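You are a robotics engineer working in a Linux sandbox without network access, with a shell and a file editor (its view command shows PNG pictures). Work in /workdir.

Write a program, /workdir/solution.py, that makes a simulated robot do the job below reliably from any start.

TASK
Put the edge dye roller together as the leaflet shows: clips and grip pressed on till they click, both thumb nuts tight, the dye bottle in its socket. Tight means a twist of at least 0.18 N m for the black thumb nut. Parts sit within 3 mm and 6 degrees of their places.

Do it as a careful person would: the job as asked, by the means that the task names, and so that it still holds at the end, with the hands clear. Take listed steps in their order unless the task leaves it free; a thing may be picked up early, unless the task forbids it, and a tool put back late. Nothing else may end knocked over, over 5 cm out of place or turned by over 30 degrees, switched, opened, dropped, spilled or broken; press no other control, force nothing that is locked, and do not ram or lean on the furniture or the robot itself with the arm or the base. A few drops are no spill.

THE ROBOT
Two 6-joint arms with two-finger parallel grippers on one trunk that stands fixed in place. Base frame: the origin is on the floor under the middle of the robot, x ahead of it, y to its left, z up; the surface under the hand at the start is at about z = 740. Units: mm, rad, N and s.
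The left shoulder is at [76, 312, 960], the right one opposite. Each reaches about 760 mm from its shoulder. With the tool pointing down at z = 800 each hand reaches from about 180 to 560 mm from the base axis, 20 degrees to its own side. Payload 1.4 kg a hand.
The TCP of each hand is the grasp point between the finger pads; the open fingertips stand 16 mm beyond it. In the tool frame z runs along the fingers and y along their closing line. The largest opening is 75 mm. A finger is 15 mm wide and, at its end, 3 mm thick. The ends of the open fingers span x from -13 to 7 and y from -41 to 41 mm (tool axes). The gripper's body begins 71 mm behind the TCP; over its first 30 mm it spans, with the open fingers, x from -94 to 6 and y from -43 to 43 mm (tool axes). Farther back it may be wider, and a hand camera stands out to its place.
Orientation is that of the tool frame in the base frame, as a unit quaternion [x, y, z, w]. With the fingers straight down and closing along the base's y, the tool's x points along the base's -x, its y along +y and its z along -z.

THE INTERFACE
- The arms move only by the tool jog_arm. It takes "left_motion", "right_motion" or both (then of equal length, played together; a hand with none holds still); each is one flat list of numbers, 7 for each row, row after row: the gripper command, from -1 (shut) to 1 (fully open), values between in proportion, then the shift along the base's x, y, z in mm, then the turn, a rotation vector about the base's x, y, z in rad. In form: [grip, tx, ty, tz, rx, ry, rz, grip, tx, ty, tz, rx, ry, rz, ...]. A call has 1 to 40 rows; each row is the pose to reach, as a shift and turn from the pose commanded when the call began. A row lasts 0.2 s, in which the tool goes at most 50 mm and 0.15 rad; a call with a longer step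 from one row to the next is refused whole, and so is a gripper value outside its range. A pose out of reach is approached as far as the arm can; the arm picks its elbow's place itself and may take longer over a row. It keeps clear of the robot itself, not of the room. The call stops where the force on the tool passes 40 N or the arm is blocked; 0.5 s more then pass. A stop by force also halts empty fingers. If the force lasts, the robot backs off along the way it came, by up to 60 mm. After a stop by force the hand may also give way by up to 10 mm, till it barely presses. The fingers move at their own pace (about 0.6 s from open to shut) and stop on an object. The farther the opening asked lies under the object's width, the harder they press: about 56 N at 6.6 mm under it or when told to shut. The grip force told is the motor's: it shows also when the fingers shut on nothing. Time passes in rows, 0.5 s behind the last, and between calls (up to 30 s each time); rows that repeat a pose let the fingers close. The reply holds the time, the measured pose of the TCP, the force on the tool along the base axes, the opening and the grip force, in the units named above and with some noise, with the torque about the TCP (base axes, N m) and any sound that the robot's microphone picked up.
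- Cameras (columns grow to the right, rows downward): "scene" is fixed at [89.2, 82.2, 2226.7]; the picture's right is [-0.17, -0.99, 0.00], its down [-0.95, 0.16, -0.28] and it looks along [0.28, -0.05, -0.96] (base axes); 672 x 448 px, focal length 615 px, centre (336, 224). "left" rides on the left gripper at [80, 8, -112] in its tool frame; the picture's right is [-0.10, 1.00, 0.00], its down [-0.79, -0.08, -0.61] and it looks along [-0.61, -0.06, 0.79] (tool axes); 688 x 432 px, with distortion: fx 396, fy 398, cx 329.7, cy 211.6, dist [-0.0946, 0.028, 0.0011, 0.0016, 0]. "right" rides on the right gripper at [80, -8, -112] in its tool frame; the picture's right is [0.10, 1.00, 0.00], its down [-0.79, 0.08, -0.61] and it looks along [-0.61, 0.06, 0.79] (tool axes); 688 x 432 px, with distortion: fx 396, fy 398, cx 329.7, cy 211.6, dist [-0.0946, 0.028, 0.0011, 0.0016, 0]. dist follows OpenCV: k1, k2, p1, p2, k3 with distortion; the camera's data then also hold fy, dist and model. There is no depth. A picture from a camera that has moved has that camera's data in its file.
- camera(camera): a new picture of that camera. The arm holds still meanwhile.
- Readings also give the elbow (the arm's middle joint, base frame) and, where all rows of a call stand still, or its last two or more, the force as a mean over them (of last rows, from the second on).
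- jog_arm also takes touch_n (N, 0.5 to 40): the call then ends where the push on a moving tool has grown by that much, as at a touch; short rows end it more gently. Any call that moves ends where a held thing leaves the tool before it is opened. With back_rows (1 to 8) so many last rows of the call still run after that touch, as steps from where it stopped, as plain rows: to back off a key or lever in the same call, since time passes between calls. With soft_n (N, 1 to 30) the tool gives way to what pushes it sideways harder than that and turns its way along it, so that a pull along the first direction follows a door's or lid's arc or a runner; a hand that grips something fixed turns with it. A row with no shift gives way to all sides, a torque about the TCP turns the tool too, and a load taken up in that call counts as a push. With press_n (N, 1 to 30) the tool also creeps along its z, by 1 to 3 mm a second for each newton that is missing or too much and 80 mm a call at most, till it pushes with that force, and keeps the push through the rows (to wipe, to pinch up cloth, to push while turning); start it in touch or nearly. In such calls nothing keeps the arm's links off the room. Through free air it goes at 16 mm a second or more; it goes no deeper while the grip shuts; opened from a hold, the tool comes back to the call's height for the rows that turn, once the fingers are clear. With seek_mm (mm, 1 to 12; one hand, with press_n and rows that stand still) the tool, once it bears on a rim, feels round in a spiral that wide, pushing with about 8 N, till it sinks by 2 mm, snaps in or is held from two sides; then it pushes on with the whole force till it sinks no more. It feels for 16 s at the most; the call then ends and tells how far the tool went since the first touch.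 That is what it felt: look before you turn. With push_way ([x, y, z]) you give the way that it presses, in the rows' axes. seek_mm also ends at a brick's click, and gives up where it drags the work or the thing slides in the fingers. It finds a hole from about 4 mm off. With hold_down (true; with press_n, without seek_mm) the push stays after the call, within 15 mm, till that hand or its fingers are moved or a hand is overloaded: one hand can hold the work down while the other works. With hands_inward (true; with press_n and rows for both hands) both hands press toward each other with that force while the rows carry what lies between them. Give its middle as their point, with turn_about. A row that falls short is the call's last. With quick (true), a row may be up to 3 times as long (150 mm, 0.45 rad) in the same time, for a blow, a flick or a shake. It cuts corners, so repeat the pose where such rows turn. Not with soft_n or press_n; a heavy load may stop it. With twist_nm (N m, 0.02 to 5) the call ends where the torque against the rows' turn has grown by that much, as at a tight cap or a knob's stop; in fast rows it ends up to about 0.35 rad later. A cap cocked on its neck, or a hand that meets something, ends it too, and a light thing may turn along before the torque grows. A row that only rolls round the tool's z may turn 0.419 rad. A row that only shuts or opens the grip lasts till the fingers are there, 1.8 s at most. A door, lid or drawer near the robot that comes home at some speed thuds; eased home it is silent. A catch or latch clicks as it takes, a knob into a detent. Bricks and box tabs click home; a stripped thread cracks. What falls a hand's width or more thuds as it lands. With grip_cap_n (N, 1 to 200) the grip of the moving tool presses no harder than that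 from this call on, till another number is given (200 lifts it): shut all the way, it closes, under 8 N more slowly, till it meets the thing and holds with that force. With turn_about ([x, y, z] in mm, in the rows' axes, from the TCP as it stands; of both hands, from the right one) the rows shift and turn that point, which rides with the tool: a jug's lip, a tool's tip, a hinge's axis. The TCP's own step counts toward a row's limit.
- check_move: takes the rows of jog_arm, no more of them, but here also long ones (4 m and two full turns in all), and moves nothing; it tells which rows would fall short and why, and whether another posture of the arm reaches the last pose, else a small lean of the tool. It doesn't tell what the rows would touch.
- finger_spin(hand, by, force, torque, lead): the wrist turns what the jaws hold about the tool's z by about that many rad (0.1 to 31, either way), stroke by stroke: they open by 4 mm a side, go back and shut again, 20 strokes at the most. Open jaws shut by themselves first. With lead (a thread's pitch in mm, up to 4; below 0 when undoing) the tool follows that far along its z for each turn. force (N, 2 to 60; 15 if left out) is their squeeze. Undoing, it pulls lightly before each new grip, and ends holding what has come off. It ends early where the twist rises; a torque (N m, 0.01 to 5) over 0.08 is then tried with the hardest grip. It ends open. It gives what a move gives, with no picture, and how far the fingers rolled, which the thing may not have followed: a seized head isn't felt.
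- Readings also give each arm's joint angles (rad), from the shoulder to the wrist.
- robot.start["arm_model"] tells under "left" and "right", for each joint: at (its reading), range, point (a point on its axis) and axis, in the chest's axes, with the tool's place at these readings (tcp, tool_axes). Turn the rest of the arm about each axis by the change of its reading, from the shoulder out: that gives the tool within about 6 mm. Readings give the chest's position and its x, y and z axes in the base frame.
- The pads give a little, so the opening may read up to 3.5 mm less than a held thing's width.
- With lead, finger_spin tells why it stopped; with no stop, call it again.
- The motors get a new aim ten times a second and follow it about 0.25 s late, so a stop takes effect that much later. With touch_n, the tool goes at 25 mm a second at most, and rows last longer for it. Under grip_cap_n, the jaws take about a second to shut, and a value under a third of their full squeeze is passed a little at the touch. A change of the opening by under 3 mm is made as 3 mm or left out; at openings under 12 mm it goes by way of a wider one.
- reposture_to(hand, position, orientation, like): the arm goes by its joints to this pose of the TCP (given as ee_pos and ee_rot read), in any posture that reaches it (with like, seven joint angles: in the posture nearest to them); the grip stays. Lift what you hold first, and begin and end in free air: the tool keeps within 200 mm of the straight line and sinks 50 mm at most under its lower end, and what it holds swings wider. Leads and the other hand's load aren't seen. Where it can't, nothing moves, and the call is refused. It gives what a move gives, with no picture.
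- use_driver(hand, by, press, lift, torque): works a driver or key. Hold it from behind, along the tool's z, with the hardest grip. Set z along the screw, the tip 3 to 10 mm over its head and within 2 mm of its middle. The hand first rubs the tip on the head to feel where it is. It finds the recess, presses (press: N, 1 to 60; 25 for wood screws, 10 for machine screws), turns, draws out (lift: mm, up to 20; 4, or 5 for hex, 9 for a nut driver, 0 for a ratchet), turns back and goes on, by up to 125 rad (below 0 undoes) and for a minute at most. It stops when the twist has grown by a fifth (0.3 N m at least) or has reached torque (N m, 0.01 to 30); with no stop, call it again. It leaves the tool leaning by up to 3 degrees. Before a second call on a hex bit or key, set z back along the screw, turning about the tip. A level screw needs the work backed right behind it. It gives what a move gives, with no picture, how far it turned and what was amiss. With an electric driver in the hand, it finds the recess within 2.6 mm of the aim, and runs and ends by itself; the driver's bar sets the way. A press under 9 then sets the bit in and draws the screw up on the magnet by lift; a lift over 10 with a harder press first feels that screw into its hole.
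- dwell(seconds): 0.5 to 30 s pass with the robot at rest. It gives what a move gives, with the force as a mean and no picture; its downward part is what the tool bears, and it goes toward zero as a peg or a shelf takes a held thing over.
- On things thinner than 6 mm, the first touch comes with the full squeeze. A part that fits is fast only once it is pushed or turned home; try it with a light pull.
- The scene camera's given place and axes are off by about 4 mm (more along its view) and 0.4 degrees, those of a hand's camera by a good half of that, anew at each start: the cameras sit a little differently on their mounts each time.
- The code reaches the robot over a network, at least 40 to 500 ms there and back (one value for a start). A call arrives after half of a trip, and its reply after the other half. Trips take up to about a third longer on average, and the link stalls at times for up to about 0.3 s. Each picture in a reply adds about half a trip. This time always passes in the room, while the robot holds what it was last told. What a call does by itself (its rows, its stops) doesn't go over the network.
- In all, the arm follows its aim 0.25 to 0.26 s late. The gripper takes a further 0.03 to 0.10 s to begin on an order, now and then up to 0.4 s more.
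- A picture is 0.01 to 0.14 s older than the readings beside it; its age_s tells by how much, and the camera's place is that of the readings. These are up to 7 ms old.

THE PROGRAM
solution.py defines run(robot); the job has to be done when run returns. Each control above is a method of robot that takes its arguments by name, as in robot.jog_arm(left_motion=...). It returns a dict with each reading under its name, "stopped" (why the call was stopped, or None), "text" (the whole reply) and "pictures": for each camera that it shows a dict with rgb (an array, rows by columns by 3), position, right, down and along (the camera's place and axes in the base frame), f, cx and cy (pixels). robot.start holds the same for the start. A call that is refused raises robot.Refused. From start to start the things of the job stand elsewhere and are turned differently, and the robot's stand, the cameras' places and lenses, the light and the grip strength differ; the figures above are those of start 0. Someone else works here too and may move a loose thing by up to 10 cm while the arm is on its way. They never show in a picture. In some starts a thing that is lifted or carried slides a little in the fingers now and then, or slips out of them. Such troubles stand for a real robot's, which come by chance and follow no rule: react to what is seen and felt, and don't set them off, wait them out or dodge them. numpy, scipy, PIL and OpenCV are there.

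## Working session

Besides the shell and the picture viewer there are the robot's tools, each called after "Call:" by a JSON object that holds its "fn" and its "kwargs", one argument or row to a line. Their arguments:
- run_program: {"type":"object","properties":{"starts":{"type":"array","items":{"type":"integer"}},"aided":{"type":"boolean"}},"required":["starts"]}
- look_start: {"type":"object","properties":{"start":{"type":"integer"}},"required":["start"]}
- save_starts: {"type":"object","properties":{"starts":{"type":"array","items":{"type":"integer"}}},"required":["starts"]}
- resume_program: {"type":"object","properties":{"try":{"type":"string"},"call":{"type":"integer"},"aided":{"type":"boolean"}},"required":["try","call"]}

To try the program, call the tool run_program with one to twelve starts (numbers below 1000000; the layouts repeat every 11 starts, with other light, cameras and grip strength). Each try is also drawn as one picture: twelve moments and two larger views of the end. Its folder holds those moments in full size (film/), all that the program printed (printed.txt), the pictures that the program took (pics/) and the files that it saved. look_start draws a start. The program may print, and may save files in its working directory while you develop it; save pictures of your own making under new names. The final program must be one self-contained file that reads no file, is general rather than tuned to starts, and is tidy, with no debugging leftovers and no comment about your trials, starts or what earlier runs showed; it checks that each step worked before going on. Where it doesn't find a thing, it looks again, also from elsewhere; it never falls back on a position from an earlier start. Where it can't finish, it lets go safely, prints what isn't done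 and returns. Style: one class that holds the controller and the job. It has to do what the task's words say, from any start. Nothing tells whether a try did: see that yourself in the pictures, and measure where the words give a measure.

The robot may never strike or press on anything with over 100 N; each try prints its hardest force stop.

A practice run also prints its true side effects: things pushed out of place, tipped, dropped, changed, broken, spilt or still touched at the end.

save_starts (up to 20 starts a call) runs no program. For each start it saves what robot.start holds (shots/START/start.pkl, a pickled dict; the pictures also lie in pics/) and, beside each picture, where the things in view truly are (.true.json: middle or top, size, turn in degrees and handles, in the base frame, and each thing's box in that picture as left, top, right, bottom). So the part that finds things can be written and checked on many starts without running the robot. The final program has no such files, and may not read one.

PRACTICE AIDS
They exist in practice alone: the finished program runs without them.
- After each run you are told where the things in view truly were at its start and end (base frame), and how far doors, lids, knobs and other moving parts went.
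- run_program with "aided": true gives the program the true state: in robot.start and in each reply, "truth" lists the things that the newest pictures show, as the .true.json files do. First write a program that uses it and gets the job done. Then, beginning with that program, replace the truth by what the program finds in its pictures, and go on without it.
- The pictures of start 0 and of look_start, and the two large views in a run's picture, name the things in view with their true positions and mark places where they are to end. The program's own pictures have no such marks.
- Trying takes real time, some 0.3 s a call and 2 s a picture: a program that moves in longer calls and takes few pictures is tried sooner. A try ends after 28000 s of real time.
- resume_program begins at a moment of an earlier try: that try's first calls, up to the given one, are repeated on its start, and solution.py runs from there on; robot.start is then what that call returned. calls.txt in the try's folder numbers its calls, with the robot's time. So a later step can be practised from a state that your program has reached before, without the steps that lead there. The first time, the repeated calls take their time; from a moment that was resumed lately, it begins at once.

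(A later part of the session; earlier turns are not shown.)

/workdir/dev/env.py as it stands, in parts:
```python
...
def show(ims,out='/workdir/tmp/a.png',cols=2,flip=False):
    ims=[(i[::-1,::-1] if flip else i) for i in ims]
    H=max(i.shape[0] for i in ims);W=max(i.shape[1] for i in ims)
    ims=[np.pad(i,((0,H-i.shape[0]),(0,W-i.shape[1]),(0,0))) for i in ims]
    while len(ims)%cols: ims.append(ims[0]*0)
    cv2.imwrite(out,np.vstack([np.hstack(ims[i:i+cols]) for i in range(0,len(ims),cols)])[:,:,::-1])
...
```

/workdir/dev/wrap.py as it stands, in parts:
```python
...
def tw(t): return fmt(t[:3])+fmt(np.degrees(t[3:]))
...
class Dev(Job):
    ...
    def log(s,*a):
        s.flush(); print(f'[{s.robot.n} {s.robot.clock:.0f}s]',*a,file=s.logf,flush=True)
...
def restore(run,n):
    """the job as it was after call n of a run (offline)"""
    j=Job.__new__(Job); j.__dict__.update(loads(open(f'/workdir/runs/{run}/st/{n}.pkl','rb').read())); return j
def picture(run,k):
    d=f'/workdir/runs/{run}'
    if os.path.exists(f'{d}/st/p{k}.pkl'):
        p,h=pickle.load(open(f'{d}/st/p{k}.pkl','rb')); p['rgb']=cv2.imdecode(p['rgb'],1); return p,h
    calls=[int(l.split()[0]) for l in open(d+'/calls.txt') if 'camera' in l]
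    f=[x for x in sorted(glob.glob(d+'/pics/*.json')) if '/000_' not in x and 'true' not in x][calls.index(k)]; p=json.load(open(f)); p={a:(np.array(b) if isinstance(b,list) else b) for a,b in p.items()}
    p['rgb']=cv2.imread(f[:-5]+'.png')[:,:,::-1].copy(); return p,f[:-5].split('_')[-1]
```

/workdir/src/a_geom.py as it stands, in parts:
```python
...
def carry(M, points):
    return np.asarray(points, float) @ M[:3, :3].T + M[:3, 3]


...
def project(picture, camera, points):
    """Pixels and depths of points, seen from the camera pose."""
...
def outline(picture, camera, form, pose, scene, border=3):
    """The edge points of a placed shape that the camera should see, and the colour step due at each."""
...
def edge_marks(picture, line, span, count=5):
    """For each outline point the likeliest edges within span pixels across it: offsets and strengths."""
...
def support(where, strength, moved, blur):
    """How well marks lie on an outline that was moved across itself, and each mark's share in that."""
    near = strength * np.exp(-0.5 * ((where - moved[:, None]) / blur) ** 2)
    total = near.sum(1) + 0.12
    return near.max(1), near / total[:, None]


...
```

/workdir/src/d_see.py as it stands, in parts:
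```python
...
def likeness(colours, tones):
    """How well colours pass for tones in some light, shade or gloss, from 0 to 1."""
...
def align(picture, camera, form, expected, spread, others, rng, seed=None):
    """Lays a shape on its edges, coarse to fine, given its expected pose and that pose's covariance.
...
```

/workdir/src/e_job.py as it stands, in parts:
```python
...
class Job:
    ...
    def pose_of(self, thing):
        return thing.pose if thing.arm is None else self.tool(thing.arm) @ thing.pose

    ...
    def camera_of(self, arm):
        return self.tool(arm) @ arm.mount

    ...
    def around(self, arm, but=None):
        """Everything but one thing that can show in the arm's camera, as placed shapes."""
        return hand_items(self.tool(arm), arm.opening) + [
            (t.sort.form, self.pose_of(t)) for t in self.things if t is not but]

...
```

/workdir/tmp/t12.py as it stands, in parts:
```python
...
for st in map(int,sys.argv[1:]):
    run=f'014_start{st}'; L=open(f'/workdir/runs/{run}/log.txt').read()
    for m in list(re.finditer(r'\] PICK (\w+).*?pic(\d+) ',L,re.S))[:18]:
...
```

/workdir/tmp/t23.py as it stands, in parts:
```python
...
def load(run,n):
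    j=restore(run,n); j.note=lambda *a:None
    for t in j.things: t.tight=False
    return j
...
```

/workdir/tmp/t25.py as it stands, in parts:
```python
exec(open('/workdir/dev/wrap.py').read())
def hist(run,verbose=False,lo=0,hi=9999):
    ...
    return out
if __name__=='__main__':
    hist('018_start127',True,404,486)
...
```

```bash
cd /workdir && awk '/^\[198 .*fit the clip/,/^\[33[0-9] /' runs/018_start130/log.txt | cut -c1-230
```

```text
[198 411s] == fit the clip
[198 411s] PICK clip (668.1 241.3 739.8)(131.5 -0.0 0.0) left seat 0 cost 4.6 w 14 skew (0 0 0) z (0.47 -0.53 -0.71) x (-0.47 0.53 -0.71) -> z (0.71 -0.00 -0.71) x (-0.71 0.00 -0.71)
       pic200 l base:0.68(1.7 1.0 -0.4)0.4 wiper:0.43(-0.1 0.1 0.1)0.5 parts b:0.66(-0.1 0.8 0.2)0.1 clip:0.72(1.0 -0.4 -0.0)0.2
       pic203 l base:0.62(-0.9 0.2 0.7)0.1 parts b:0.62(0.0 -1.0 -0.0)0.1 wiper:0.00(0.0 0.0 0.0)0.0 clip:0.56(0.8 -1.1 -0.2)0.4
       pic205 l base:0.60(-0.3 0.5 -0.3)0.1 parts b:0.59(0.4 -1.1 -0.2)0.1 trough:0.00(0.0 0.0 0.0)0.0 clip:0.39(0.0 0.0 0.0)0.0
       pic208 l base:0.60(-0.1 0.6 0.1)0.1 parts b:0.57(0.0 -0.6 0.1)0.0 trough:0.00(0.0 0.0 0.0)0.0 clip:0.24(0.0 0.0 0.0)0.0
       pic210 l base:0.60(-0.0 0.4 -0.1)0.0 parts b:0.58(-0.1 -0.1 0.1)0.0 wiper:0.00(0.0 0.0 0.0)0.0 clip:0.27(0.0 0.0 0.0)0.0
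       pic213 l base:0.62(0.2 0.2 0.3)0.0 wiper:0.54(0.1 0.0 -0.1)0.2 parts b:0.61(-0.1 -0.1 0.3)0.1 clip:0.33(0.0 0.0 0.0)0.0 WIDE:0.33(0.0 0.0 0.0)0.0
[213 438s] held open 13.2 vs plan (-1.4 -0.0 -0.7)(-0.0 -0.1 0.0)
       pic215 l roller:0.56(-0.9 0.9 -0.3)0.1 roller :0.50(-0.4 -0.5 -0.1)0.1 wiper:0.59(-0.2 0.2 0.1)0.3 clip:0.29(0.0 0.0 0.0)0.0 base:0.57(0.1 -0.1 0.0)0.1 cheek:0.64(0.3 -0.2 0.0)0.5 WIDE:0.29(0.0 0.0 0.0)0.0
       pic218 l roller:0.51(-0.2 0.0 0.3)0.1 cheek:0.64(-0.2 0.1 -0.2)0.3 roller :0.55(-0.0 -0.2 0.5)0.1 clip:0.35(0.0 0.0 0.0)0.0 base:0.55(0.1 0.0 0.1)0.1 cheek:0.67(0.1 -0.1 -0.1)0.1 WIDE:0.35(0.0 0.0 0.0)0.0
       pic221 l roller:0.54(0.1 0.9 0.1)0.1 cheek:0.61(0.0 0.0 -0.1)0.1 roller :0.57(0.5 -0.1 0.3)0.1 clip:0.34(0.0 0.0 0.0)0.0 base:0.56(0.0 0.1 0.1)0.1 cheek:0.65(0.1 -0.0 -0.1)0.1 WIDE:0.34(0.0 0.0 0.0)0.0
       pic224 l roller:0.53(-0.5 -0.6 -0.2)0.0 cheek:0.66(0.0 -0.0 -0.0)0.0 roller :0.51(-0.4 -0.1 0.3)0.1 clip:0.35(0.0 0.0 0.0)0.0 base:0.55(-0.1 0.0 0.1)0.0 cheek:0.67(0.1 -0.0 -0.1)0.0 WIDE:0.35(0.0 0.0 0.0)0.0
[224 457s] lined up clip 0 (-2.1 0.5 11.6)(0.1 0.1 0.1) F (-0.4 1.4 -1.1) lag (-2.0 -0.1 0.2)
[225 460s] lower clip 0 (0.6 0.2 8.7)(-0.0 -0.2 0.1) F (-1.1 1.9 -1.1) lag (0.6 0.2 2.1)
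[226 462s] lower clip 0 (1.7 0.8 5.4)(-0.1 -0.1 0.2) F (0.2 0.3 2.1) lag (1.7 0.8 1.7)
[227 464s] lower clip 0 (0.4 -0.2 1.8)(-0.2 -0.1 -0.1) F (0.5 -0.9 0.8) lag (0.4 -0.1 1.5)
[228 466s] lower clip 0 (1.2 0.3 -1.5)(0.2 -0.1 0.1) F (0.3 -0.2 0.8) lag (2.8 -0.8 4.3)
[229 468s] lower clip 0 (1.0 -0.3 -2.1)(0.1 -0.6 0.1) F (-2.2 0.7 4.0) lag (2.4 -1.4 7.0)
[232 476s] wiggle clip 0 (1.1 -1.4 -2.0)(0.1 0.1 -0.2) [-0.7  2.5] 3.24 F (-1.2 1.1 1.0) lag (3.5 -3.1 5.5)
[233 479s] in clip 0 (2.0 -0.3 -1.5)(0.2 -0.3 0.1) 0 F (-1.9 0.9 1.7) lag (2.8 -0.3 3.7)
       pic234 l roller:0.50(-0.2 -1.0 -0.1)0.1 roller :0.52(-1.0 -0.1 0.2)0.1 cheek:0.63(-0.2 0.1 0.0)0.1 clip:0.33(0.0 0.0 0.0)0.0 base:0.56(-0.1 0.2 0.1)0.1 cheek:0.68(-0.1 -0.1 0.0)0.1 WIDE:0.53(-2.4 -0.1 -0.2)8.8
[235 484s] press clip 0 (-0.1 -0.1 -1.5)(0.4 8.1 0.4) 22 F (-1.2 0.1 -0.1) lag (1.5 0.5 -0.1)
[236 489s] press clip 0 (-0.1 0.6 0.4)(0.3 7.8 0.4) 26 F (-1.1 1.1 0.7) lag (-0.1 1.0 1.9)
[237 494s] press clip 0 (0.3 -0.5 2.8)(0.2 7.6 0.3) 30 F (0.7 -0.3 -0.4) lag (0.4 -1.0 2.4)
       pic239 l roller:0.55(0.2 0.9 0.3)0.0 roller :0.48(0.6 0.0 -0.2)0.1 wiper:0.57(-0.1 0.3 0.1)0.4 clip:0.39(0.0 0.0 0.0)0.0 base:0.57(-0.1 0.1 0.0)0.1 cheek:0.63(0.1 -0.0 -0.1)0.1 WIDE:0.39(0.0 0.0 0.0)0.0
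       pic242 l roller:0.55(-0.1 -0.5 -0.2)0.0 cheek:0.52(-0.1 0.0 0.0)0.1 wiper:0.45(-0.2 0.1 0.2)0.1 clip:0.30(0.0 0.0 0.0)0.0 base:0.55(-0.0 0.2 0.1)0.1 cheek:0.62(0.1 0.1 -0.1)0.1 WIDE:0.30(0.0 0.0 0.0)0.0
[242 503s] lined up clip 0 (0.3 0.4 10.9)(-0.0 -0.3 -0.1) F (-1.1 1.7 0.0) lag (-0.6 0.3 -0.1)
[243 506s] lower clip 0 (1.0 -0.6 8.0)(-0.3 -0.3 0.1) F (-0.4 0.2 -0.3) lag (0.8 -0.5 2.1)
[244 508s] lower clip 0 (0.0 -0.6 4.9)(-0.0 -0.3 -0.0) F (-0.9 -0.4 -0.7) lag (-0.1 -0.5 1.9)
[245 510s] lower clip 0 (0.8 -0.5 1.6)(-0.1 -0.2 0.2) F (0.3 0.2 -0.2) lag (0.7 -0.5 1.7)
[246 512s] lower clip 0 (0.9 -0.6 0.1)(-0.1 -0.3 0.1) F (-2.0 0.3 2.7) lag (2.3 -1.6 6.4)
[247 514s] lower clip 0 (0.4 -1.0 -0.1)(-0.0 -0.4 0.3) F (0.0 0.9 2.3) lag (1.8 -2.0 7.7)
[250 521s] wiggle clip 0 (-1.0 -1.6 0.4)(0.1 -0.2 0.1) [-2.7  1.1] 3.8 F (0.0 0.1 0.5) lag (2.9 -2.8 6.2)
[251 525s] in clip 0 (-1.5 -0.6 0.6)(0.4 0.0 0.1) 0 F (0.6 1.3 -0.2) lag (1.6 -0.4 3.7)
       pic252 l roller:0.51(-0.8 -0.2 -0.1)0.1 roller :0.53(-0.2 -0.2 0.7)0.2 cheek:0.00(0.0 0.0 0.0)0.0 clip:0.28(0.0 0.0 0.0)0.0 base:0.52(0.2 0.1 0.2)0.1 cheek:0.57(-0.1 -0.1 0.0)0.1 WIDE:0.35(0.0 0.0 0.0)0.0
[253 530s] press clip 0 (-1.3 1.1 0.1)(-0.1 -0.2 0.1) 22 F (-0.6 0.1 -1.0) lag (0.5 1.5 -0.3)
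[254 535s] press clip 0 (-1.7 1.8 0.3)(-0.5 -0.2 0.1) 26 F (-0.8 0.2 -0.8) lag (-0.3 0.9 0.3)
[255 541s] press clip 0 (-2.6 1.2 3.3)(-0.7 -0.5 0.3) 30 F (-1.4 1.0 0.8) lag (-1.0 -0.5 2.9)
       pic257 l roller:0.52(0.9 -0.7 0.3)0.1 wiper:0.39(0.0 0.0 0.0)0.0 roller :0.52(1.1 0.2 -1.0)0.3 clip:0.27(0.0 0.0 0.0)0.0 base:0.53(-0.2 0.7 0.3)0.2 cheek:0.61(0.1 0.1 -0.1)0.0 WIDE:0.27(0.0 0.0 0.0)0.0
       pic260 l roller:0.51(-0.1 -0.4 -0.3)0.1 cheek:0.57(-0.2 0.0 0.0)0.1 wiper:0.34(0.0 0.0 0.0)0.0 clip:0.33(0.0 0.0 0.0)0.0 base:0.47(0.3 0.6 -0.0)0.3 cheek:0.64(0.1 0.1 -0.0)0.0 WIDE:0.33(0.0 0.0 0.0)0.0
[260 549s] lined up clip 0 (-1.1 -0.3 12.2)(-0.2 -0.2 -0.2) F (0.6 0.3 0.4) lag (-0.9 0.1 0.4)
[261 552s] lower clip 0 (0.8 -0.3 8.6)(-0.2 -0.2 -0.1) F (0.3 0.4 1.2) lag (0.5 -0.1 1.5)
[262 554s] lower clip 0 (0.2 -0.3 3.7)(0.1 -0.2 -0.1) F (2.3 -0.8 -1.2) lag (-0.0 -0.3 0.1)
[263 556s] lower clip 0 (2.1 0.1 2.2)(-0.3 -0.6 -0.1) F (0.2 -0.5 1.4) lag (1.7 0.3 3.6)
[266 563s] wiggle clip 0 (-1.0 1.1 0.4)(0.2 0.4 -0.1) [-3.4  0.8] 4.17 F (0.2 -0.7 1.0) lag (3.7 -1.1 3.9)
[267 567s] in clip 0 (-0.5 1.6 0.1)(0.2 0.1 0.0) 0 F (-3.5 0.5 1.2) lag (2.5 -0.9 3.3)
       pic268 l roller:0.51(-0.3 -0.6 -0.0)0.1 cheek:0.00(0.0 0.0 0.0)0.0 roller :0.51(1.4 -0.0 -0.1)0.2 clip:0.28(0.0 0.0 0.0)0.0 base:0.35(0.0 0.0 0.0)0.0 cheek:0.30(0.0 0.0 0.0)0.0 WIDE:0.28(0.0 0.0 0.0)0.0
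[269 570s] slide -2.04 0.0 -0.21
       pic270 l roller:0.51(-0.7 -0.8 0.0)0.1 roller :0.54(0.1 -0.0 -0.0)0.0 cheek:0.00(0.0 0.0 0.0)0.0 clip:0.30(0.0 0.0 0.0)0.0 base:0.54(-0.5 0.5 0.2)0.1 cheek:0.55(0.1 0.2 0.0)0.1 WIDE:0.30(0.0 0.0 0.0)0.0
[271 576s] press clip 0 (-1.0 1.9 0.1)(-0.2 0.1 -0.2) 22 F (1.0 -0.1 0.1) lag (1.1 1.6 -1.6)
[272 581s] press clip 0 (-0.6 2.4 -0.3)(-0.5 0.1 -0.0) 26 F (-1.5 1.3 -1.0) lag (0.4 0.6 -0.4)
[273 586s] press clip 0 (-0.1 2.2 0.1)(-0.7 -0.0 -0.1) 30 F (-3.5 4.0 1.5) lag (0.5 -0.0 0.5)
[274 589s] MISHAP the clip does not go in
[274 589s] == put the clip down
       pic276 l base:0.57(0.5 1.3 0.5)0.1 roller:0.55(0.0 -0.3 0.0)0.1 wiper:0.45(0.1 0.2 0.0)0.5 clip:0.12(0.0 0.0 0.0)0.0 WIDE:0.32(0.0 0.0 0.0)0.0
       pic278 l base:0.61(-0.7 1.5 0.0)0.2 trough:0.00(0.0 0.0 0.0)0.0 clip:0.25(0.0 0.0 0.0)0.0 WIDE:0.25(0.0 0.0 0.0)0.0
[291 625s] == find the clip
       pic293 l parts b:0.56(-0.3 -1.1 -0.3)0.2 base:0.73(0.1 0.1 0.3)0.1
[293 628s] recognise clip (672 241 750) 50 0.67 (673.8 241.2 739.4)(132.3 -0.0 -0.1) 
       clip:0.67(1.2 -0.5 -0.6)2.8
       pic295 l parts b:0.54(1.3 -0.1 1.1)0.3 base:0.70(0.4 -0.0 -0.1)0.1 cheek:0.00(0.0 0.0 0.0)0.0 clip:0.74(-0.4 0.0 -0.0)0.1
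[295 632s] FOUND clip (673.6 241.3 739.8)(132.1 0.0 -0.1)
[295 632s] == fit the clip
[295 632s] PICK clip (673.6 241.3 739.8)(132.1 0.0 -0.1) left seat 1 cost 4.7 w 14 skew (0 0 0) z (0.47 -0.52 -0.71) x (-0.47 0.52 -0.71) -> z (0.71 -0.00 -0.71) x (-0.71 0.00 -0.71)
       pic297 l base:0.71(0.9 1.0 0.4)0.2 wiper:0.46(-0.2 0.1 -0.1)0.4 parts b:0.65(0.1 0.6 -0.2)0.1 clip:0.70(0.4 -0.2 -0.1)0.3
       pic300 l base:0.61(-0.9 0.5 0.3)0.2 trough:0.00(0.0 0.0 0.0)0.0 parts b:0.62(0.0 0.0 0.1)0.0 clip:0.55(0.4 -1.2 -0.1)0.4
       pic302 l base:0.60(-0.4 0.5 -0.2)0.1 parts b:0.60(0.3 -1.2 -0.2)0.1 trough:0.00(0.0 0.0 0.0)0.0 clip:0.26(0.0 0.0 0.0)0.0
       pic304 l base:0.59(-0.3 0.4 -0.2)0.1 parts b:0.57(0.1 -0.7 -0.1)0.0 trough:0.00(0.0 0.0 0.0)0.0 clip:0.30(0.0 0.0 0.0)0.0
       pic307 l base:0.58(0.3 0.5 0.5)0.0 trough:0.00(0.0 0.0 0.0)0.0 clip:0.32(0.0 0.0 0.0)0.0 WIDE:0.32(0.0 0.0 0.0)0.0
[307 652s] held open 12.9 vs plan (-1.5 -0.0 0.5)(-0.0 0.0 0.0)
       pic309 l roller:0.50(0.3 -0.8 -0.4)0.2 cheek:0.69(-0.2 0.1 -0.0)0.1 wiper:0.33(0.0 0.0 0.0)0.0 clip:0.31(0.0 0.0 0.0)0.0 base:0.63(0.2 0.1 -0.0)0.1 cheek:0.68(0.2 0.0 -0.1)0.1 WIDE:0.41(6.8 -1.1 -3.7)8.6
       pic311 l roller:0.50(0.2 -0.2 0.2)0.1 cheek:0.62(-0.1 0.1 -0.1)0.1 wiper:0.30(0.0 0.0 0.0)0.0 clip:0.38(0.0 0.0 0.0)0.0 base:0.61(0.0 0.0 0.0)0.1 cheek:0.54(0.0 0.0 0.0)0.0 WIDE:0.38(0.0 0.0 0.0)0.0
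[311 662s] lined up clip 1 (-0.6 0.9 11.2)(-0.0 -0.0 0.2) F (-1.1 -0.4 -0.2) lag (-0.9 0.9 0.3)
[312 664s] lower clip 1 (0.4 -0.1 6.7)(0.1 -0.1 -0.0) F (0.2 1.0 0.5) lag (0.2 0.1 0.6)
[313 666s] lower clip 1 (0.1 -0.7 2.5)(0.2 -0.1 0.0) F (-2.5 1.7 0.5) lag (-0.0 -0.7 0.8)
[314 669s] lower clip 1 (2.5 -0.7 1.9)(0.1 -0.6 0.1) F (-0.5 0.6 2.6) lag (3.9 -1.6 7.0)
[317 676s] wiggle clip 1 (2.3 -1.9 2.5)(-0.2 -0.3 -0.1) [-3.3  4. ] 7.31 F (1.6 -1.2 0.3) lag (5.3 -2.9 6.0)
[318 680s] peck clip 1 (-0.8 -0.5 1.6)(0.1 0.1 -0.0) [-0.5  0.   0. ] 2.0 F (0.3 0.7 1.8) lag (8.5 -5.1 13.5)
[319 684s] peck clip 1 (0.0 -0.1 1.5)(0.0 0.1 -0.7) [0.6 0.2 0. ] 2.0 F (-1.3 0.3 2.1) lag (8.3 -4.8 13.9)
[320 688s] peck clip 1 (-2.5 -0.1 1.4)(0.1 -0.0 0.6) [-2.2  0.2  0. ] 2.0 F (-1.9 0.4 2.2) lag (8.4 -5.0 13.7)
[321 692s] peck clip 1 (1.3 -0.1 1.4)(0.0 0.1 -0.4) [1.8 0.3 0. ] 2.0 F (0.4 -0.2 3.0) lag (8.4 -4.8 14.0)
[322 696s] peck clip 1 (-2.1 -0.2 1.1)(-0.0 -0.1 -0.6) [-2.6  0.3  0. ] 2.0 F (-1.0 1.3 4.1) lag (9.2 -5.1 13.6)
[323 700s] peck clip 1 (2.3 1.3 1.3)(0.2 0.3 0.5) [3.1 0.4 0. ] 2.0 F (-1.5 0.2 2.7) lag (8.2 -3.8 14.1)
[324 704s] peck clip 1 (-3.5 -0.6 1.3)(0.1 0.0 -0.2) [-3.7 -0.1  0. ] 2.0 F (0.0 -0.1 2.2) lag (9.0 -5.1 13.9)
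[325 708s] peck clip 1 (-0.1 -0.5 1.4)(0.2 0.0 -0.7) [0.6 0.1 0. ] 2.0 F (-1.1 -0.8 2.6) lag (8.1 -5.3 14.2)
[326 712s] peck clip 1 (4.8 0.1 1.3)(0.1 -0.2 0.4) [4.4 0.4 0. ] 2.0 F (-0.7 0.3 2.8) lag (9.2 -4.7 14.1)
[327 716s] peck clip 1 (4.4 -0.6 1.3)(0.1 -0.1 -0.1) [3.6 0.3 0. ] 2.0 F (0.3 -0.3 2.8) lag (9.7 -5.4 14.2)
[328 720s] peck clip 1 (1.2 -0.1 1.6)(0.0 -0.2 -0.4) [0.7 0.5 0. ] 2.0 F (1.0 -1.1 3.2) lag (9.3 -5.2 14.4)
[329 724s] peck clip 1 (-4.1 0.4 1.4)(0.1 -0.2 0.5) [-4.4  0.5  0. ] 2.0 F (0.2 -0.5 2.3) lag (9.0 -4.8 13.8)
[330 728s] peck clip 1 (-0.7 -0.3 1.2)(0.3 0.0 -0.1) [-1.4  0.4  0. ] 2.0 F (-1.2 -1.1 3.2) lag (9.5 -5.4 13.9)
```

```bash
cd /workdir && RAW=2 S=3 Z=clip W=170 C=4 timeout 100 python3 dev/ov.py 018_start130 200 203 205 213 224 311
```

```text
(no output)
```

View /workdir/tmp/a.png

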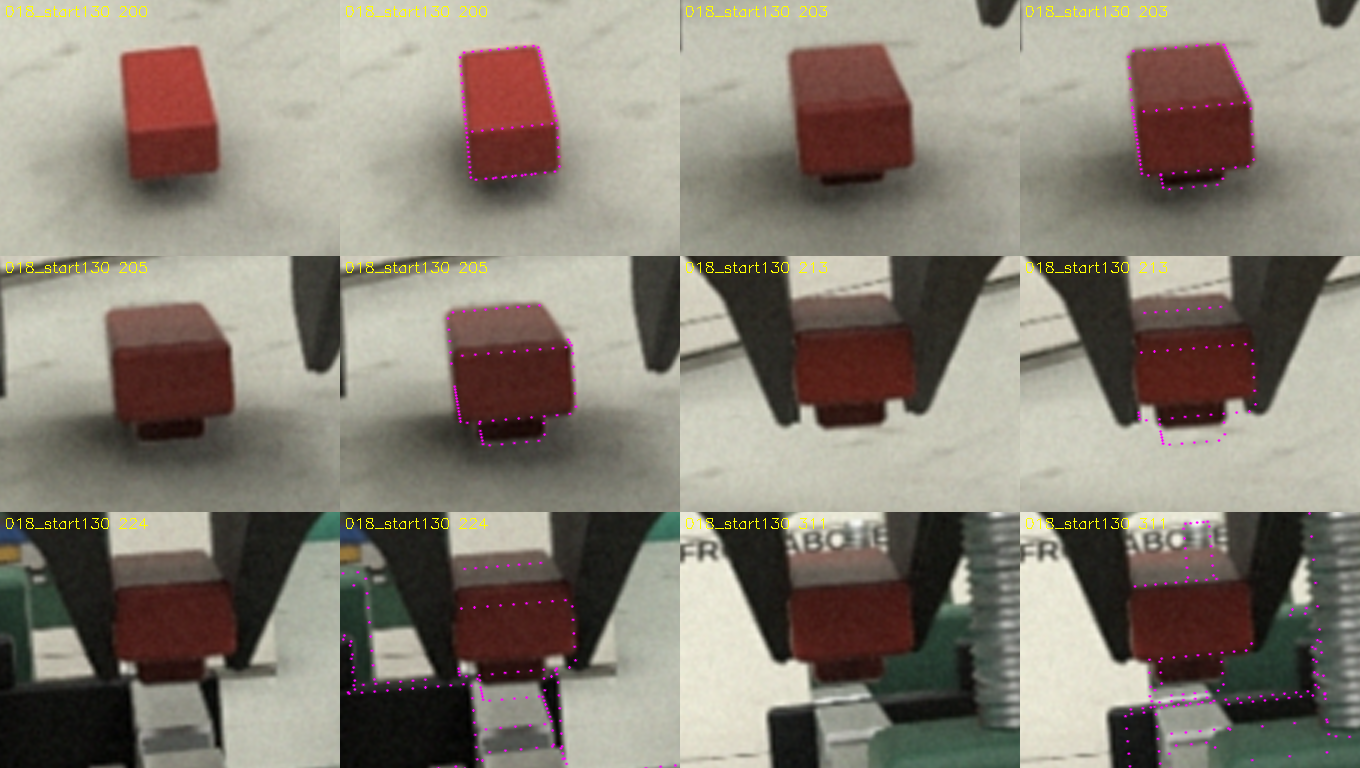

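```bash
cd /workdir && RAW=2 S=3 Z=clip W=170 C=4 timeout 100 python3 dev/ov.py 018_start123 240 018_start125 233 018_start126 216 279 018_start122 260 323 018_start130 437 018_start127 267; for x in "123 240" "125 233" "126 216" "126 279" "122 260" "122 323" "130 437"; do set -- $x; echo "## $1"; grep -B7 "^\[$2 .*lined up" runs/018_start$1/log.txt | sed 's/\(base\|roller\|cheek\|wiper\|parts b\|roller \|trough\|nut\|bottle\):[^)]*)[0-9.]* *//g' | cut -c1-200; done
```

```text
## 123
       pic229 r plate:0.78(-0.1 0.0 0.1)0.0 fence:0.00(0.0 0.0 0.0)0.0 clip:0.77(-0.0 -0.0 -0.0)0.1
       pic231 r plate:0.81(-0.1 -0.0 0.0)0.0 fence:0.00(0.0 0.0 0.0)0.0 clip:0.74(0.0 -0.2 -0.2)0.2
       pic234 r plate:0.75(-0.3 0.1 0.3)0.1 fence:0.00(0.0 0.0 0.0)0.0 clip:0.67(0.2 -0.5 -0.2)0.7
[234 520s] held open 12.8 vs plan (0.5 0.1 1.6)(0.4 -0.5 0.0)
       pic236 r clip:0.59(-1.1 -0.3 0.7)1.0 
       pic238 r clip:0.52(0.1 -0.1 -0.1)0.4 WIDE:0.57(-4.1 -0.1 3.0)3.6
       pic240 r clip:0.59(-0.6 -0.1 0.4)0.5 
[240 533s] lined up clip 0 (-0.1 0.9 11.0)(0.3 0.2 0.4) F (1.4 1.0 0.9) lag (0.5 0.4 -0.4)
## 125
       pic221 l clip:0.49(0.3 -0.5 0.6)0.3
       pic224 l clip:0.36(0.0 0.0 0.0)0.0 WIDE:0.36(0.0 0.0 0.0)0.0
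[224 484s] held open 12.8 vs plan (-0.6 -0.0 0.0)(-0.0 -0.3 -0.0)
       pic226 l clip:0.32(0.0 0.0 0.0)0.0 WIDE:0.32(0.0 0.0 0.0)0.0
       pic228 l clip:0.41(-5.0 0.2 1.6)1.7 
       pic231 l clip:0.43(-0.6 -0.0 0.2)0.3 
       pic233 l clip:0.39(0.0 0.0 0.0)0.0 WIDE:0.46(-2.9 0.2 0.8)1.5
[233 501s] lined up clip 1 (-4.1 -0.3 11.9)(0.5 -1.1 -1.1) F (1.4 0.0 -0.3) lag (-1.1 0.0 -0.3)
## 126
       pic204 l clip:0.71(0.1 0.1 -0.1)0.2
       pic206 l clip:0.52(0.0 -0.1 0.0)0.1
       pic209 l clip:0.53(0.1 0.4 -0.2)0.7
[209 455s] held open 12.9 vs plan (-1.7 0.1 0.1)(-0.5 -0.0 -0.4)
       pic211 l clip:0.54(-3.5 0.2 2.0)0.9 
       pic213 l clip:0.50(-0.5 -0.0 0.3)0.3 
       pic216 l clip:0.55(-0.3 0.0 0.1)0.2 
[216 468s] lined up clip 1 (-0.9 0.1 10.5)(-0.2 0.2 0.0) F (4.1 -3.7 -1.0) lag (-0.5 -0.2 -0.6)
## 126
       pic265 r clip:0.44(-0.4 -0.6 0.4)0.3
       pic268 r clip:0.44(-0.3 -0.9 0.4)0.4
       pic271 r clip:0.46(0.0 -1.5 1.2)1.7
[271 594s] held open 12.9 vs plan (1.1 -0.1 -1.1)(-0.1 2.0 0.1)
       pic273 r clip:0.53(-1.2 -0.0 0.9)1.1 
       pic276 r clip:0.61(-0.9 -0.2 0.6)0.4 
       pic279 r clip:0.61(-0.4 0.0 0.3)0.3 
[279 610s] lined up clip 0 (-1.0 0.2 10.6)(0.3 0.2 0.4) F (-2.2 -1.5 -1.0) lag (-0.3 -0.2 -0.6)
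## 122
       pic248 r clip:0.57(-0.2 -1.2 0.1)0.7
       pic251 r clip:0.69(-0.2 0.1 -0.1)0.1
       pic253 r clip:0.67(-0.1 0.1 -0.1)0.1
       pic256 r clip:0.57(-0.5 -0.7 0.6)3.1
[256 518s] held open 12.8 vs plan (0.2 -0.1 0.4)(0.0 3.5 -0.2)
       pic258 r clip:0.51(-2.0 -0.2 2.2)2.1 
       pic260 r clip:0.50(0.2 -0.1 0.0)0.6 
[260 525s] lined up clip 0 (1.0 0.4 10.7)(-0.3 -0.5 -0.1) F (-3.4 -0.2 0.3) lag (0.2 -0.3 -0.3)
## 122
       pic307 r clip:0.40(0.0 -0.4 -0.1)0.2
       pic310 r clip:0.34(0.0 0.0 0.0)0.0
       pic315 r clip:0.38(0.0 0.0 0.0)0.0 WIDE:0.38(0.0 0.0 0.0)0.0
[315 643s] held open 12.8 vs plan (0.6 0.0 0.2)(0.0 0.2 0.0)
       pic317 r clip:0.47(-3.1 -0.3 0.7)0.5 
       pic320 r clip:0.41(-0.6 0.2 0.2)0.6 
       pic323 r clip:0.43(0.4 -0.2 0.1)0.4 
[323 657s] lined up clip 1 (-0.1 -0.3 10.9)(-0.3 0.2 0.0) F (0.5 -1.1 -0.8) lag (-0.6 0.6 -0.5)
## 130
       pic424 l clip:0.33(0.0 0.0 0.0)0.0
       pic427 l clip:0.38(0.0 0.0 0.0)0.0 WIDE:0.38(0.0 0.0 0.0)0.0
[427 974s] held open 12.9 vs plan (0.4 0.0 1.0)(0.0 0.1 0.0)
       pic429 l clip:0.37(0.0 0.0 0.0)0.0 WIDE:0.37(0.0 0.0 0.0)0.0
       pic432 l clip:0.37(0.0 0.0 0.0)0.0 WIDE:0.37(0.0 0.0 0.0)0.0
       pic435 l clip:0.41(-3.4 0.2 1.3)1.5 
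       pic437 l clip:0.43(-1.0 0.0 0.2)0.3 
[437 992s] lined up clip 0 (-2.1 -0.2 12.7)(0.1 0.0 0.0) F (0.2 -0.4 -0.8) lag (-1.9 -1.0 0.8)
```

```bash
cd /workdir && cat > tmp/t26.py <<'E'
import re,glob,numpy as np,collections
R=collections.defaultdict(list)
for d in sorted(glob.glob('/workdir/runs/01[458]_start*')):
    held=None
    for l in open(d+'/log.txt'):
        m=re.match(r'\[\d+ \d+s\] PICK (\w+)',l)
        if m: name=m.group(1); held=None
        if ' held open' in l: held=name; k=0
        if re.search(r'\] (in |==|MISHAP|released)',l): held=None
        if held and l.startswith('       pic'):
            ms=re.findall(rf'({held[:7]}|WIDE):([\d.]+)\((\S+) (\S+) (\S+)\)([\d.]+)',l)
            for w,a,x,y,z,r in ms:
                v=np.array([x,y,z],float)
                if np.linalg.norm(v)>2 or float(r)>3: R[held].append(f'{d[-12:]} {l.split()[0]} k{k} {w[:1]} {a} ({x} {y} {z}) {r}')
            k+=1
for k in R:
    print('##',k); print('\n'.join(R[k]))
E
python3 tmp/t26.py
```

```text
## cheek
s/014_start0 pic123 k0 c 0.81 (-2.0 0.2 0.2) 0.3
s/014_start1 pic82 k0 c 0.74 (-1.6 -0.2 -2.1) 1.1
s/014_start3 pic120 k0 c 0.78 (0.8 0.3 -4.2) 1.9
s/014_start6 pic179 k0 c 0.74 (0.9 0.1 -2.9) 1.4
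s/014_start9 pic114 k0 c 0.74 (1.5 0.4 1.6) 0.3
015_start111 pic107 k1 c 0.73 (-4.6 -0.6 -0.6) 4.2
015_start111 pic146 k0 c 0.55 (1.3 1.7 -1.4) 1.0
015_start111 pic146 k0 c 0.56 (4.8 3.4 -3.3) 3.0
015_start111 pic172 k0 c 0.62 (-1.9 -0.1 -1.2) 1.8
015_start111 pic192 k2 c 0.77 (2.3 -0.0 -2.8) 3.4
015_start112 pic116 k0 c 0.65 (0.8 -0.9 -2.1) 2.2
018_start122 pic84 k1 W 0.78 (-2.3 -0.3 -2.2) 1.9
## clip
s/014_start0 pic319 k0 c 0.41 (2.9 -4.4 0.8) 2.3
s/014_start0 pic319 k0 c 0.40 (-2.7 4.3 -0.8) 2.6
/014_start10 pic302 k0 c 0.68 (-1.7 0.1 2.0) 1.5
s/014_start3 pic225 k0 c 0.41 (-2.7 0.2 0.8) 1.3
s/014_start3 pic257 k0 c 0.50 (1.2 1.8 0.7) 3.1
s/014_start7 pic220 k0 c 0.42 (-9.1 0.5 2.4) 2.4
s/014_start7 pic222 k1 c 0.43 (9.0 -0.2 -1.6) 3.7
s/014_start9 pic238 k0 c 0.66 (1.1 1.8 0.5) 9.0
015_start110 pic260 k0 c 0.45 (1.5 2.4 0.9) 2.4
015_start110 pic345 k0 c 0.54 (2.6 -4.2 0.8) 2.3
015_start111 pic308 k0 c 0.43 (-1.4 -0.3 1.6) 1.4
015_start112 pic294 k0 c 0.45 (-3.2 -0.3 2.2) 1.1
015_start112 pic294 k0 c 0.49 (-2.3 -0.2 1.7) 2.7
015_start115 pic196 k0 c 0.47 (-0.1 -0.3 -0.9) 4.2
015_start119 pic300 k0 c 0.53 (0.0 -0.7 -0.1) 4.4
015_start120 pic214 k0 c 0.48 (-1.8 0.5 2.2) 1.6
018_start122 pic258 k0 c 0.51 (-2.0 -0.2 2.2) 2.1
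018_start122 pic317 k0 c 0.47 (-3.1 -0.3 0.7) 0.5
018_start123 pic50 k0 c 0.61 (-1.3 2.1 1.6) 2.7
018_start123 pic238 k1 W 0.57 (-4.1 -0.1 3.0) 3.6
018_start123 pic284 k0 W 0.48 (2.6 3.2 -1.9) 8.7
018_start124 pic262 k0 c 0.50 (1.5 2.3 0.9) 3.1
018_start125 pic228 k1 c 0.41 (-5.0 0.2 1.6) 1.7
018_start125 pic233 k3 W 0.46 (-2.9 0.2 0.8) 1.5
018_start126 pic211 k0 c 0.54 (-3.5 0.2 2.0) 0.9
018_start130 pic309 k0 W 0.41 (6.8 -1.1 -3.7) 8.6
018_start130 pic363 k6 c 0.41 (-4.5 0.6 0.0) 0.9
018_start130 pic435 k2 c 0.41 (-3.4 0.2 1.3) 1.5
018_start130 pic464 k0 c 0.66 (1.2 1.8 0.5) 9.2
018_start131 pic248 k0 c 0.67 (-1.2 0.3 1.9) 2.5
## grip
/014_start10 pic333 k0 g 0.49 (0.0 -0.5 1.1) 6.3
/014_start10 pic336 k1 g 0.49 (-0.0 0.0 -1.1) 7.1
/014_start10 pic336 k1 g 0.55 (-0.0 -0.0 1.0) 6.4
/014_start10 pic339 k2 g 0.46 (-0.0 0.1 -1.0) 6.3
/014_start10 pic339 k2 g 0.53 (0.0 -0.3 1.3) 7.6
/014_start10 pic342 k3 g 0.51 (0.0 0.2 -1.2) 7.4
s/014_start5 pic374 k0 g 0.56 (0.3 0.6 -4.2) 2.4
015_start112 pic336 k0 g 0.69 (0.9 -0.3 -2.3) 1.3
015_start115 pic284 k0 g 0.53 (0.2 1.2 -1.9) 2.6
## roller
s/014_start4 pic229 k0 r 0.60 (-0.1 -0.0 -2.5) 0.0
s/014_start5 pic190 k0 r 0.56 (-0.2 -0.1 -6.4) 0.1
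s/014_start6 pic238 k0 r 0.60 (-0.1 -0.0 -3.4) 0.3
015_start115 pic140 k1 r 0.54 (-0.4 -0.0 -6.8) 0.1
018_start122 pic169 k0 r 0.63 (-0.2 -0.0 -3.1) 0.1
## nut
s/014_start4 pic533 k0 n 0.57 (-0.1 0.5 -2.5) 2.8
015_start112 pic505 k0 n 0.70 (2.0 -1.1 -0.8) 2.4
015_start119 pic877 k0 n 0.67 (1.8 -1.1 -0.8) 2.6
018_start130 pic715 k0 n 0.64 (1.8 -1.1 -0.7) 2.1
## trough
s/014_start6 pic117 k0 t 0.67 (6.1 -0.1 -2.0) 0.5
s/014_start7 pic50 k0 t 0.50 (-2.0 0.4 2.5) 4.9
015_start110 pic54 k0 t 0.69 (-2.6 0.3 0.4) 0.9
015_start113 pic50 k0 t 0.63 (-3.7 0.5 1.5) 3.4
015_start114 pic76 k0 t 0.64 (-2.0 0.3 -0.1) 0.6
015_start115 pic50 k0 t 0.74 (-2.0 0.4 0.5) 1.0
015_start117 pic55 k0 t 0.67 (-1.9 0.4 0.5) 1.1
015_start118 pic50 k0 t 0.40 (-6.5 1.0 0.6) 3.6
015_start118 pic96 k4 t 0.58 (-5.1 0.2 1.2) 1.9
018_start121 pic57 k0 t 0.63 (-2.0 0.4 0.2) 0.9
018_start125 pic78 k0 t 0.68 (-2.3 0.3 0.0) 0.6
018_start131 pic57 k0 t 0.62 (-2.1 0.3 0.3) 1.2
## plate
s/014_start7 pic488 k0 p 0.76 (-0.4 -0.2 -5.3) 2.4
## wiper
015_start111 pic248 k0 w 0.77 (-0.0 0.6 0.1) 5.0
015_start114 pic217 k1 w 0.54 (-3.9 -0.1 0.3) 24.8
018_start124 pic184 k1 w 0.64 (-1.2 -0.1 0.5) 4.7
```

```bash
cd /workdir && cat > tmp/t27.py <<'E'
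exec(open('/workdir/dev/wrap.py').read())
def setup(run,k):
    p,h=picture(run,k); j=restore(run,k); j.note=lambda *a:None; arm=j.arms[h=='right']
    view=Record(arm=arm,picture=dict(p,levels=p['rgb']*np.median(arm.gains,axis=0).astype('f'))); return j,arm,view
def detail(j,view,t,pose,sc=6,W=30):
    arm=view.arm; cam=j.camera_of(arm); pic=view.picture
    line=outline(pic,cam,t.sort.form,pose,j.around(arm,t)+[(t.sort.form,pose)]); wh,st=edge_marks(pic,line,4)
    fit=support(wh,st,np.zeros(len(wh)),1.0)[0]
    inner=line.pixels-2.2*line.normal; col=cv2.remap(pic['levels'],inner[None].astype('f'),None,cv2.INTER_LINEAR)[0]; lk=likeness(col,line.tones)
    c=project(pic,cam,carry(pose,t.sort.middle))[0].astype(int); im=np.pad(pic['rgb'],((W,W),(W,W),(0,0)))[c[1]:c[1]+2*W,c[0]:c[0]+2*W]; im=cv2.resize(im,None,fx=sc,fy=sc,interpolation=cv2.INTER_CUBIC)
    for p,f,l,r,n in zip(line.pixels,fit,lk,line.rim,line.normal):
        q=((p-c+W+.5)*sc).astype(int); cv2.circle(im,tuple(q),3 if r else 2,(int(255*(1-f)),int(255*f),0),-1)
        q2=((p-2.2*n-c+W+.5)*sc).astype(int); cv2.circle(im,tuple(q2),1,(int(255*l),int(255*l),255),-1)
    return im[::-1,::-1].copy(),line,fit,lk,col
if __name__=='__main__':
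    ims=[]
    for run,k in (('018_start130',213),('018_start130',224),('018_start125',224),('018_start125',233),('018_start122',315),('018_start126',211),('018_start123',238),('018_start122',258)):
        j,arm,view=setup(run,k); t=arm.load
        # take the in-hand pose from right after the pick
        k0=max(int(m) for m in __import__('re').findall(r'\[(\d+) \d+s\] held',open(f'/workdir/runs/{run}/log.txt').read()) if int(m)<=k)
        t.pose=restore(run,k0).arms[arm.name=='right'].load.pose
        sp=np.diag([.3,.3,3,.02,.03,.02])**2
        f=align(view.picture,j.camera_of(arm),t.sort.form,j.pose_of(t),sp,j.around(arm,t),rng)
        im,line,fit,lk,col=detail(j,view,t,f.pose); ims.append(im)
        print(run,k,round(f.agreement,2),tw(gap(f.pose,j.pose_of(t))),len(fit),line.rim.sum(),fit[line.rim].mean().round(2),fit[~line.rim].mean().round(2),lk[line.rim].mean().round(2))
    show(ims,cols=4)
E
timeout 200 python3 tmp/t27.py
```

```text
018_start130 213 0.33 (0.2 0.1 1.9)(-0.5 -1.0 0.7) 47 38 0.64 0.57 0.41
018_start130 224 0.33 (-0.2 0.1 2.0)(0.6 0.6 0.9) 42 33 0.53 0.67 0.34
018_start125 224 0.37 (-0.2 -0.1 0.3)(0.4 -0.0 1.3) 51 42 0.58 0.58 0.66
018_start125 233 0.35 (-0.2 0.0 0.4)(0.1 0.6 1.7) 50 41 0.42 0.36 0.53
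018_start122 315 0.4 (0.0 -0.1 0.2)(0.2 0.3 -0.9) 52 43 0.62 0.65 0.56
018_start126 211 0.54 (-0.2 0.1 0.3)(0.7 -0.5 0.5) 46 37 0.67 0.63 0.81
018_start123 238 0.52 (-0.0 -0.1 -0.0)(-0.9 0.3 0.0) 54 45 0.59 0.82 0.81
018_start122 258 0.49 (-0.2 -0.1 0.2)(-0.4 0.8 -0.1) 43 34 0.54 0.74 0.93
```

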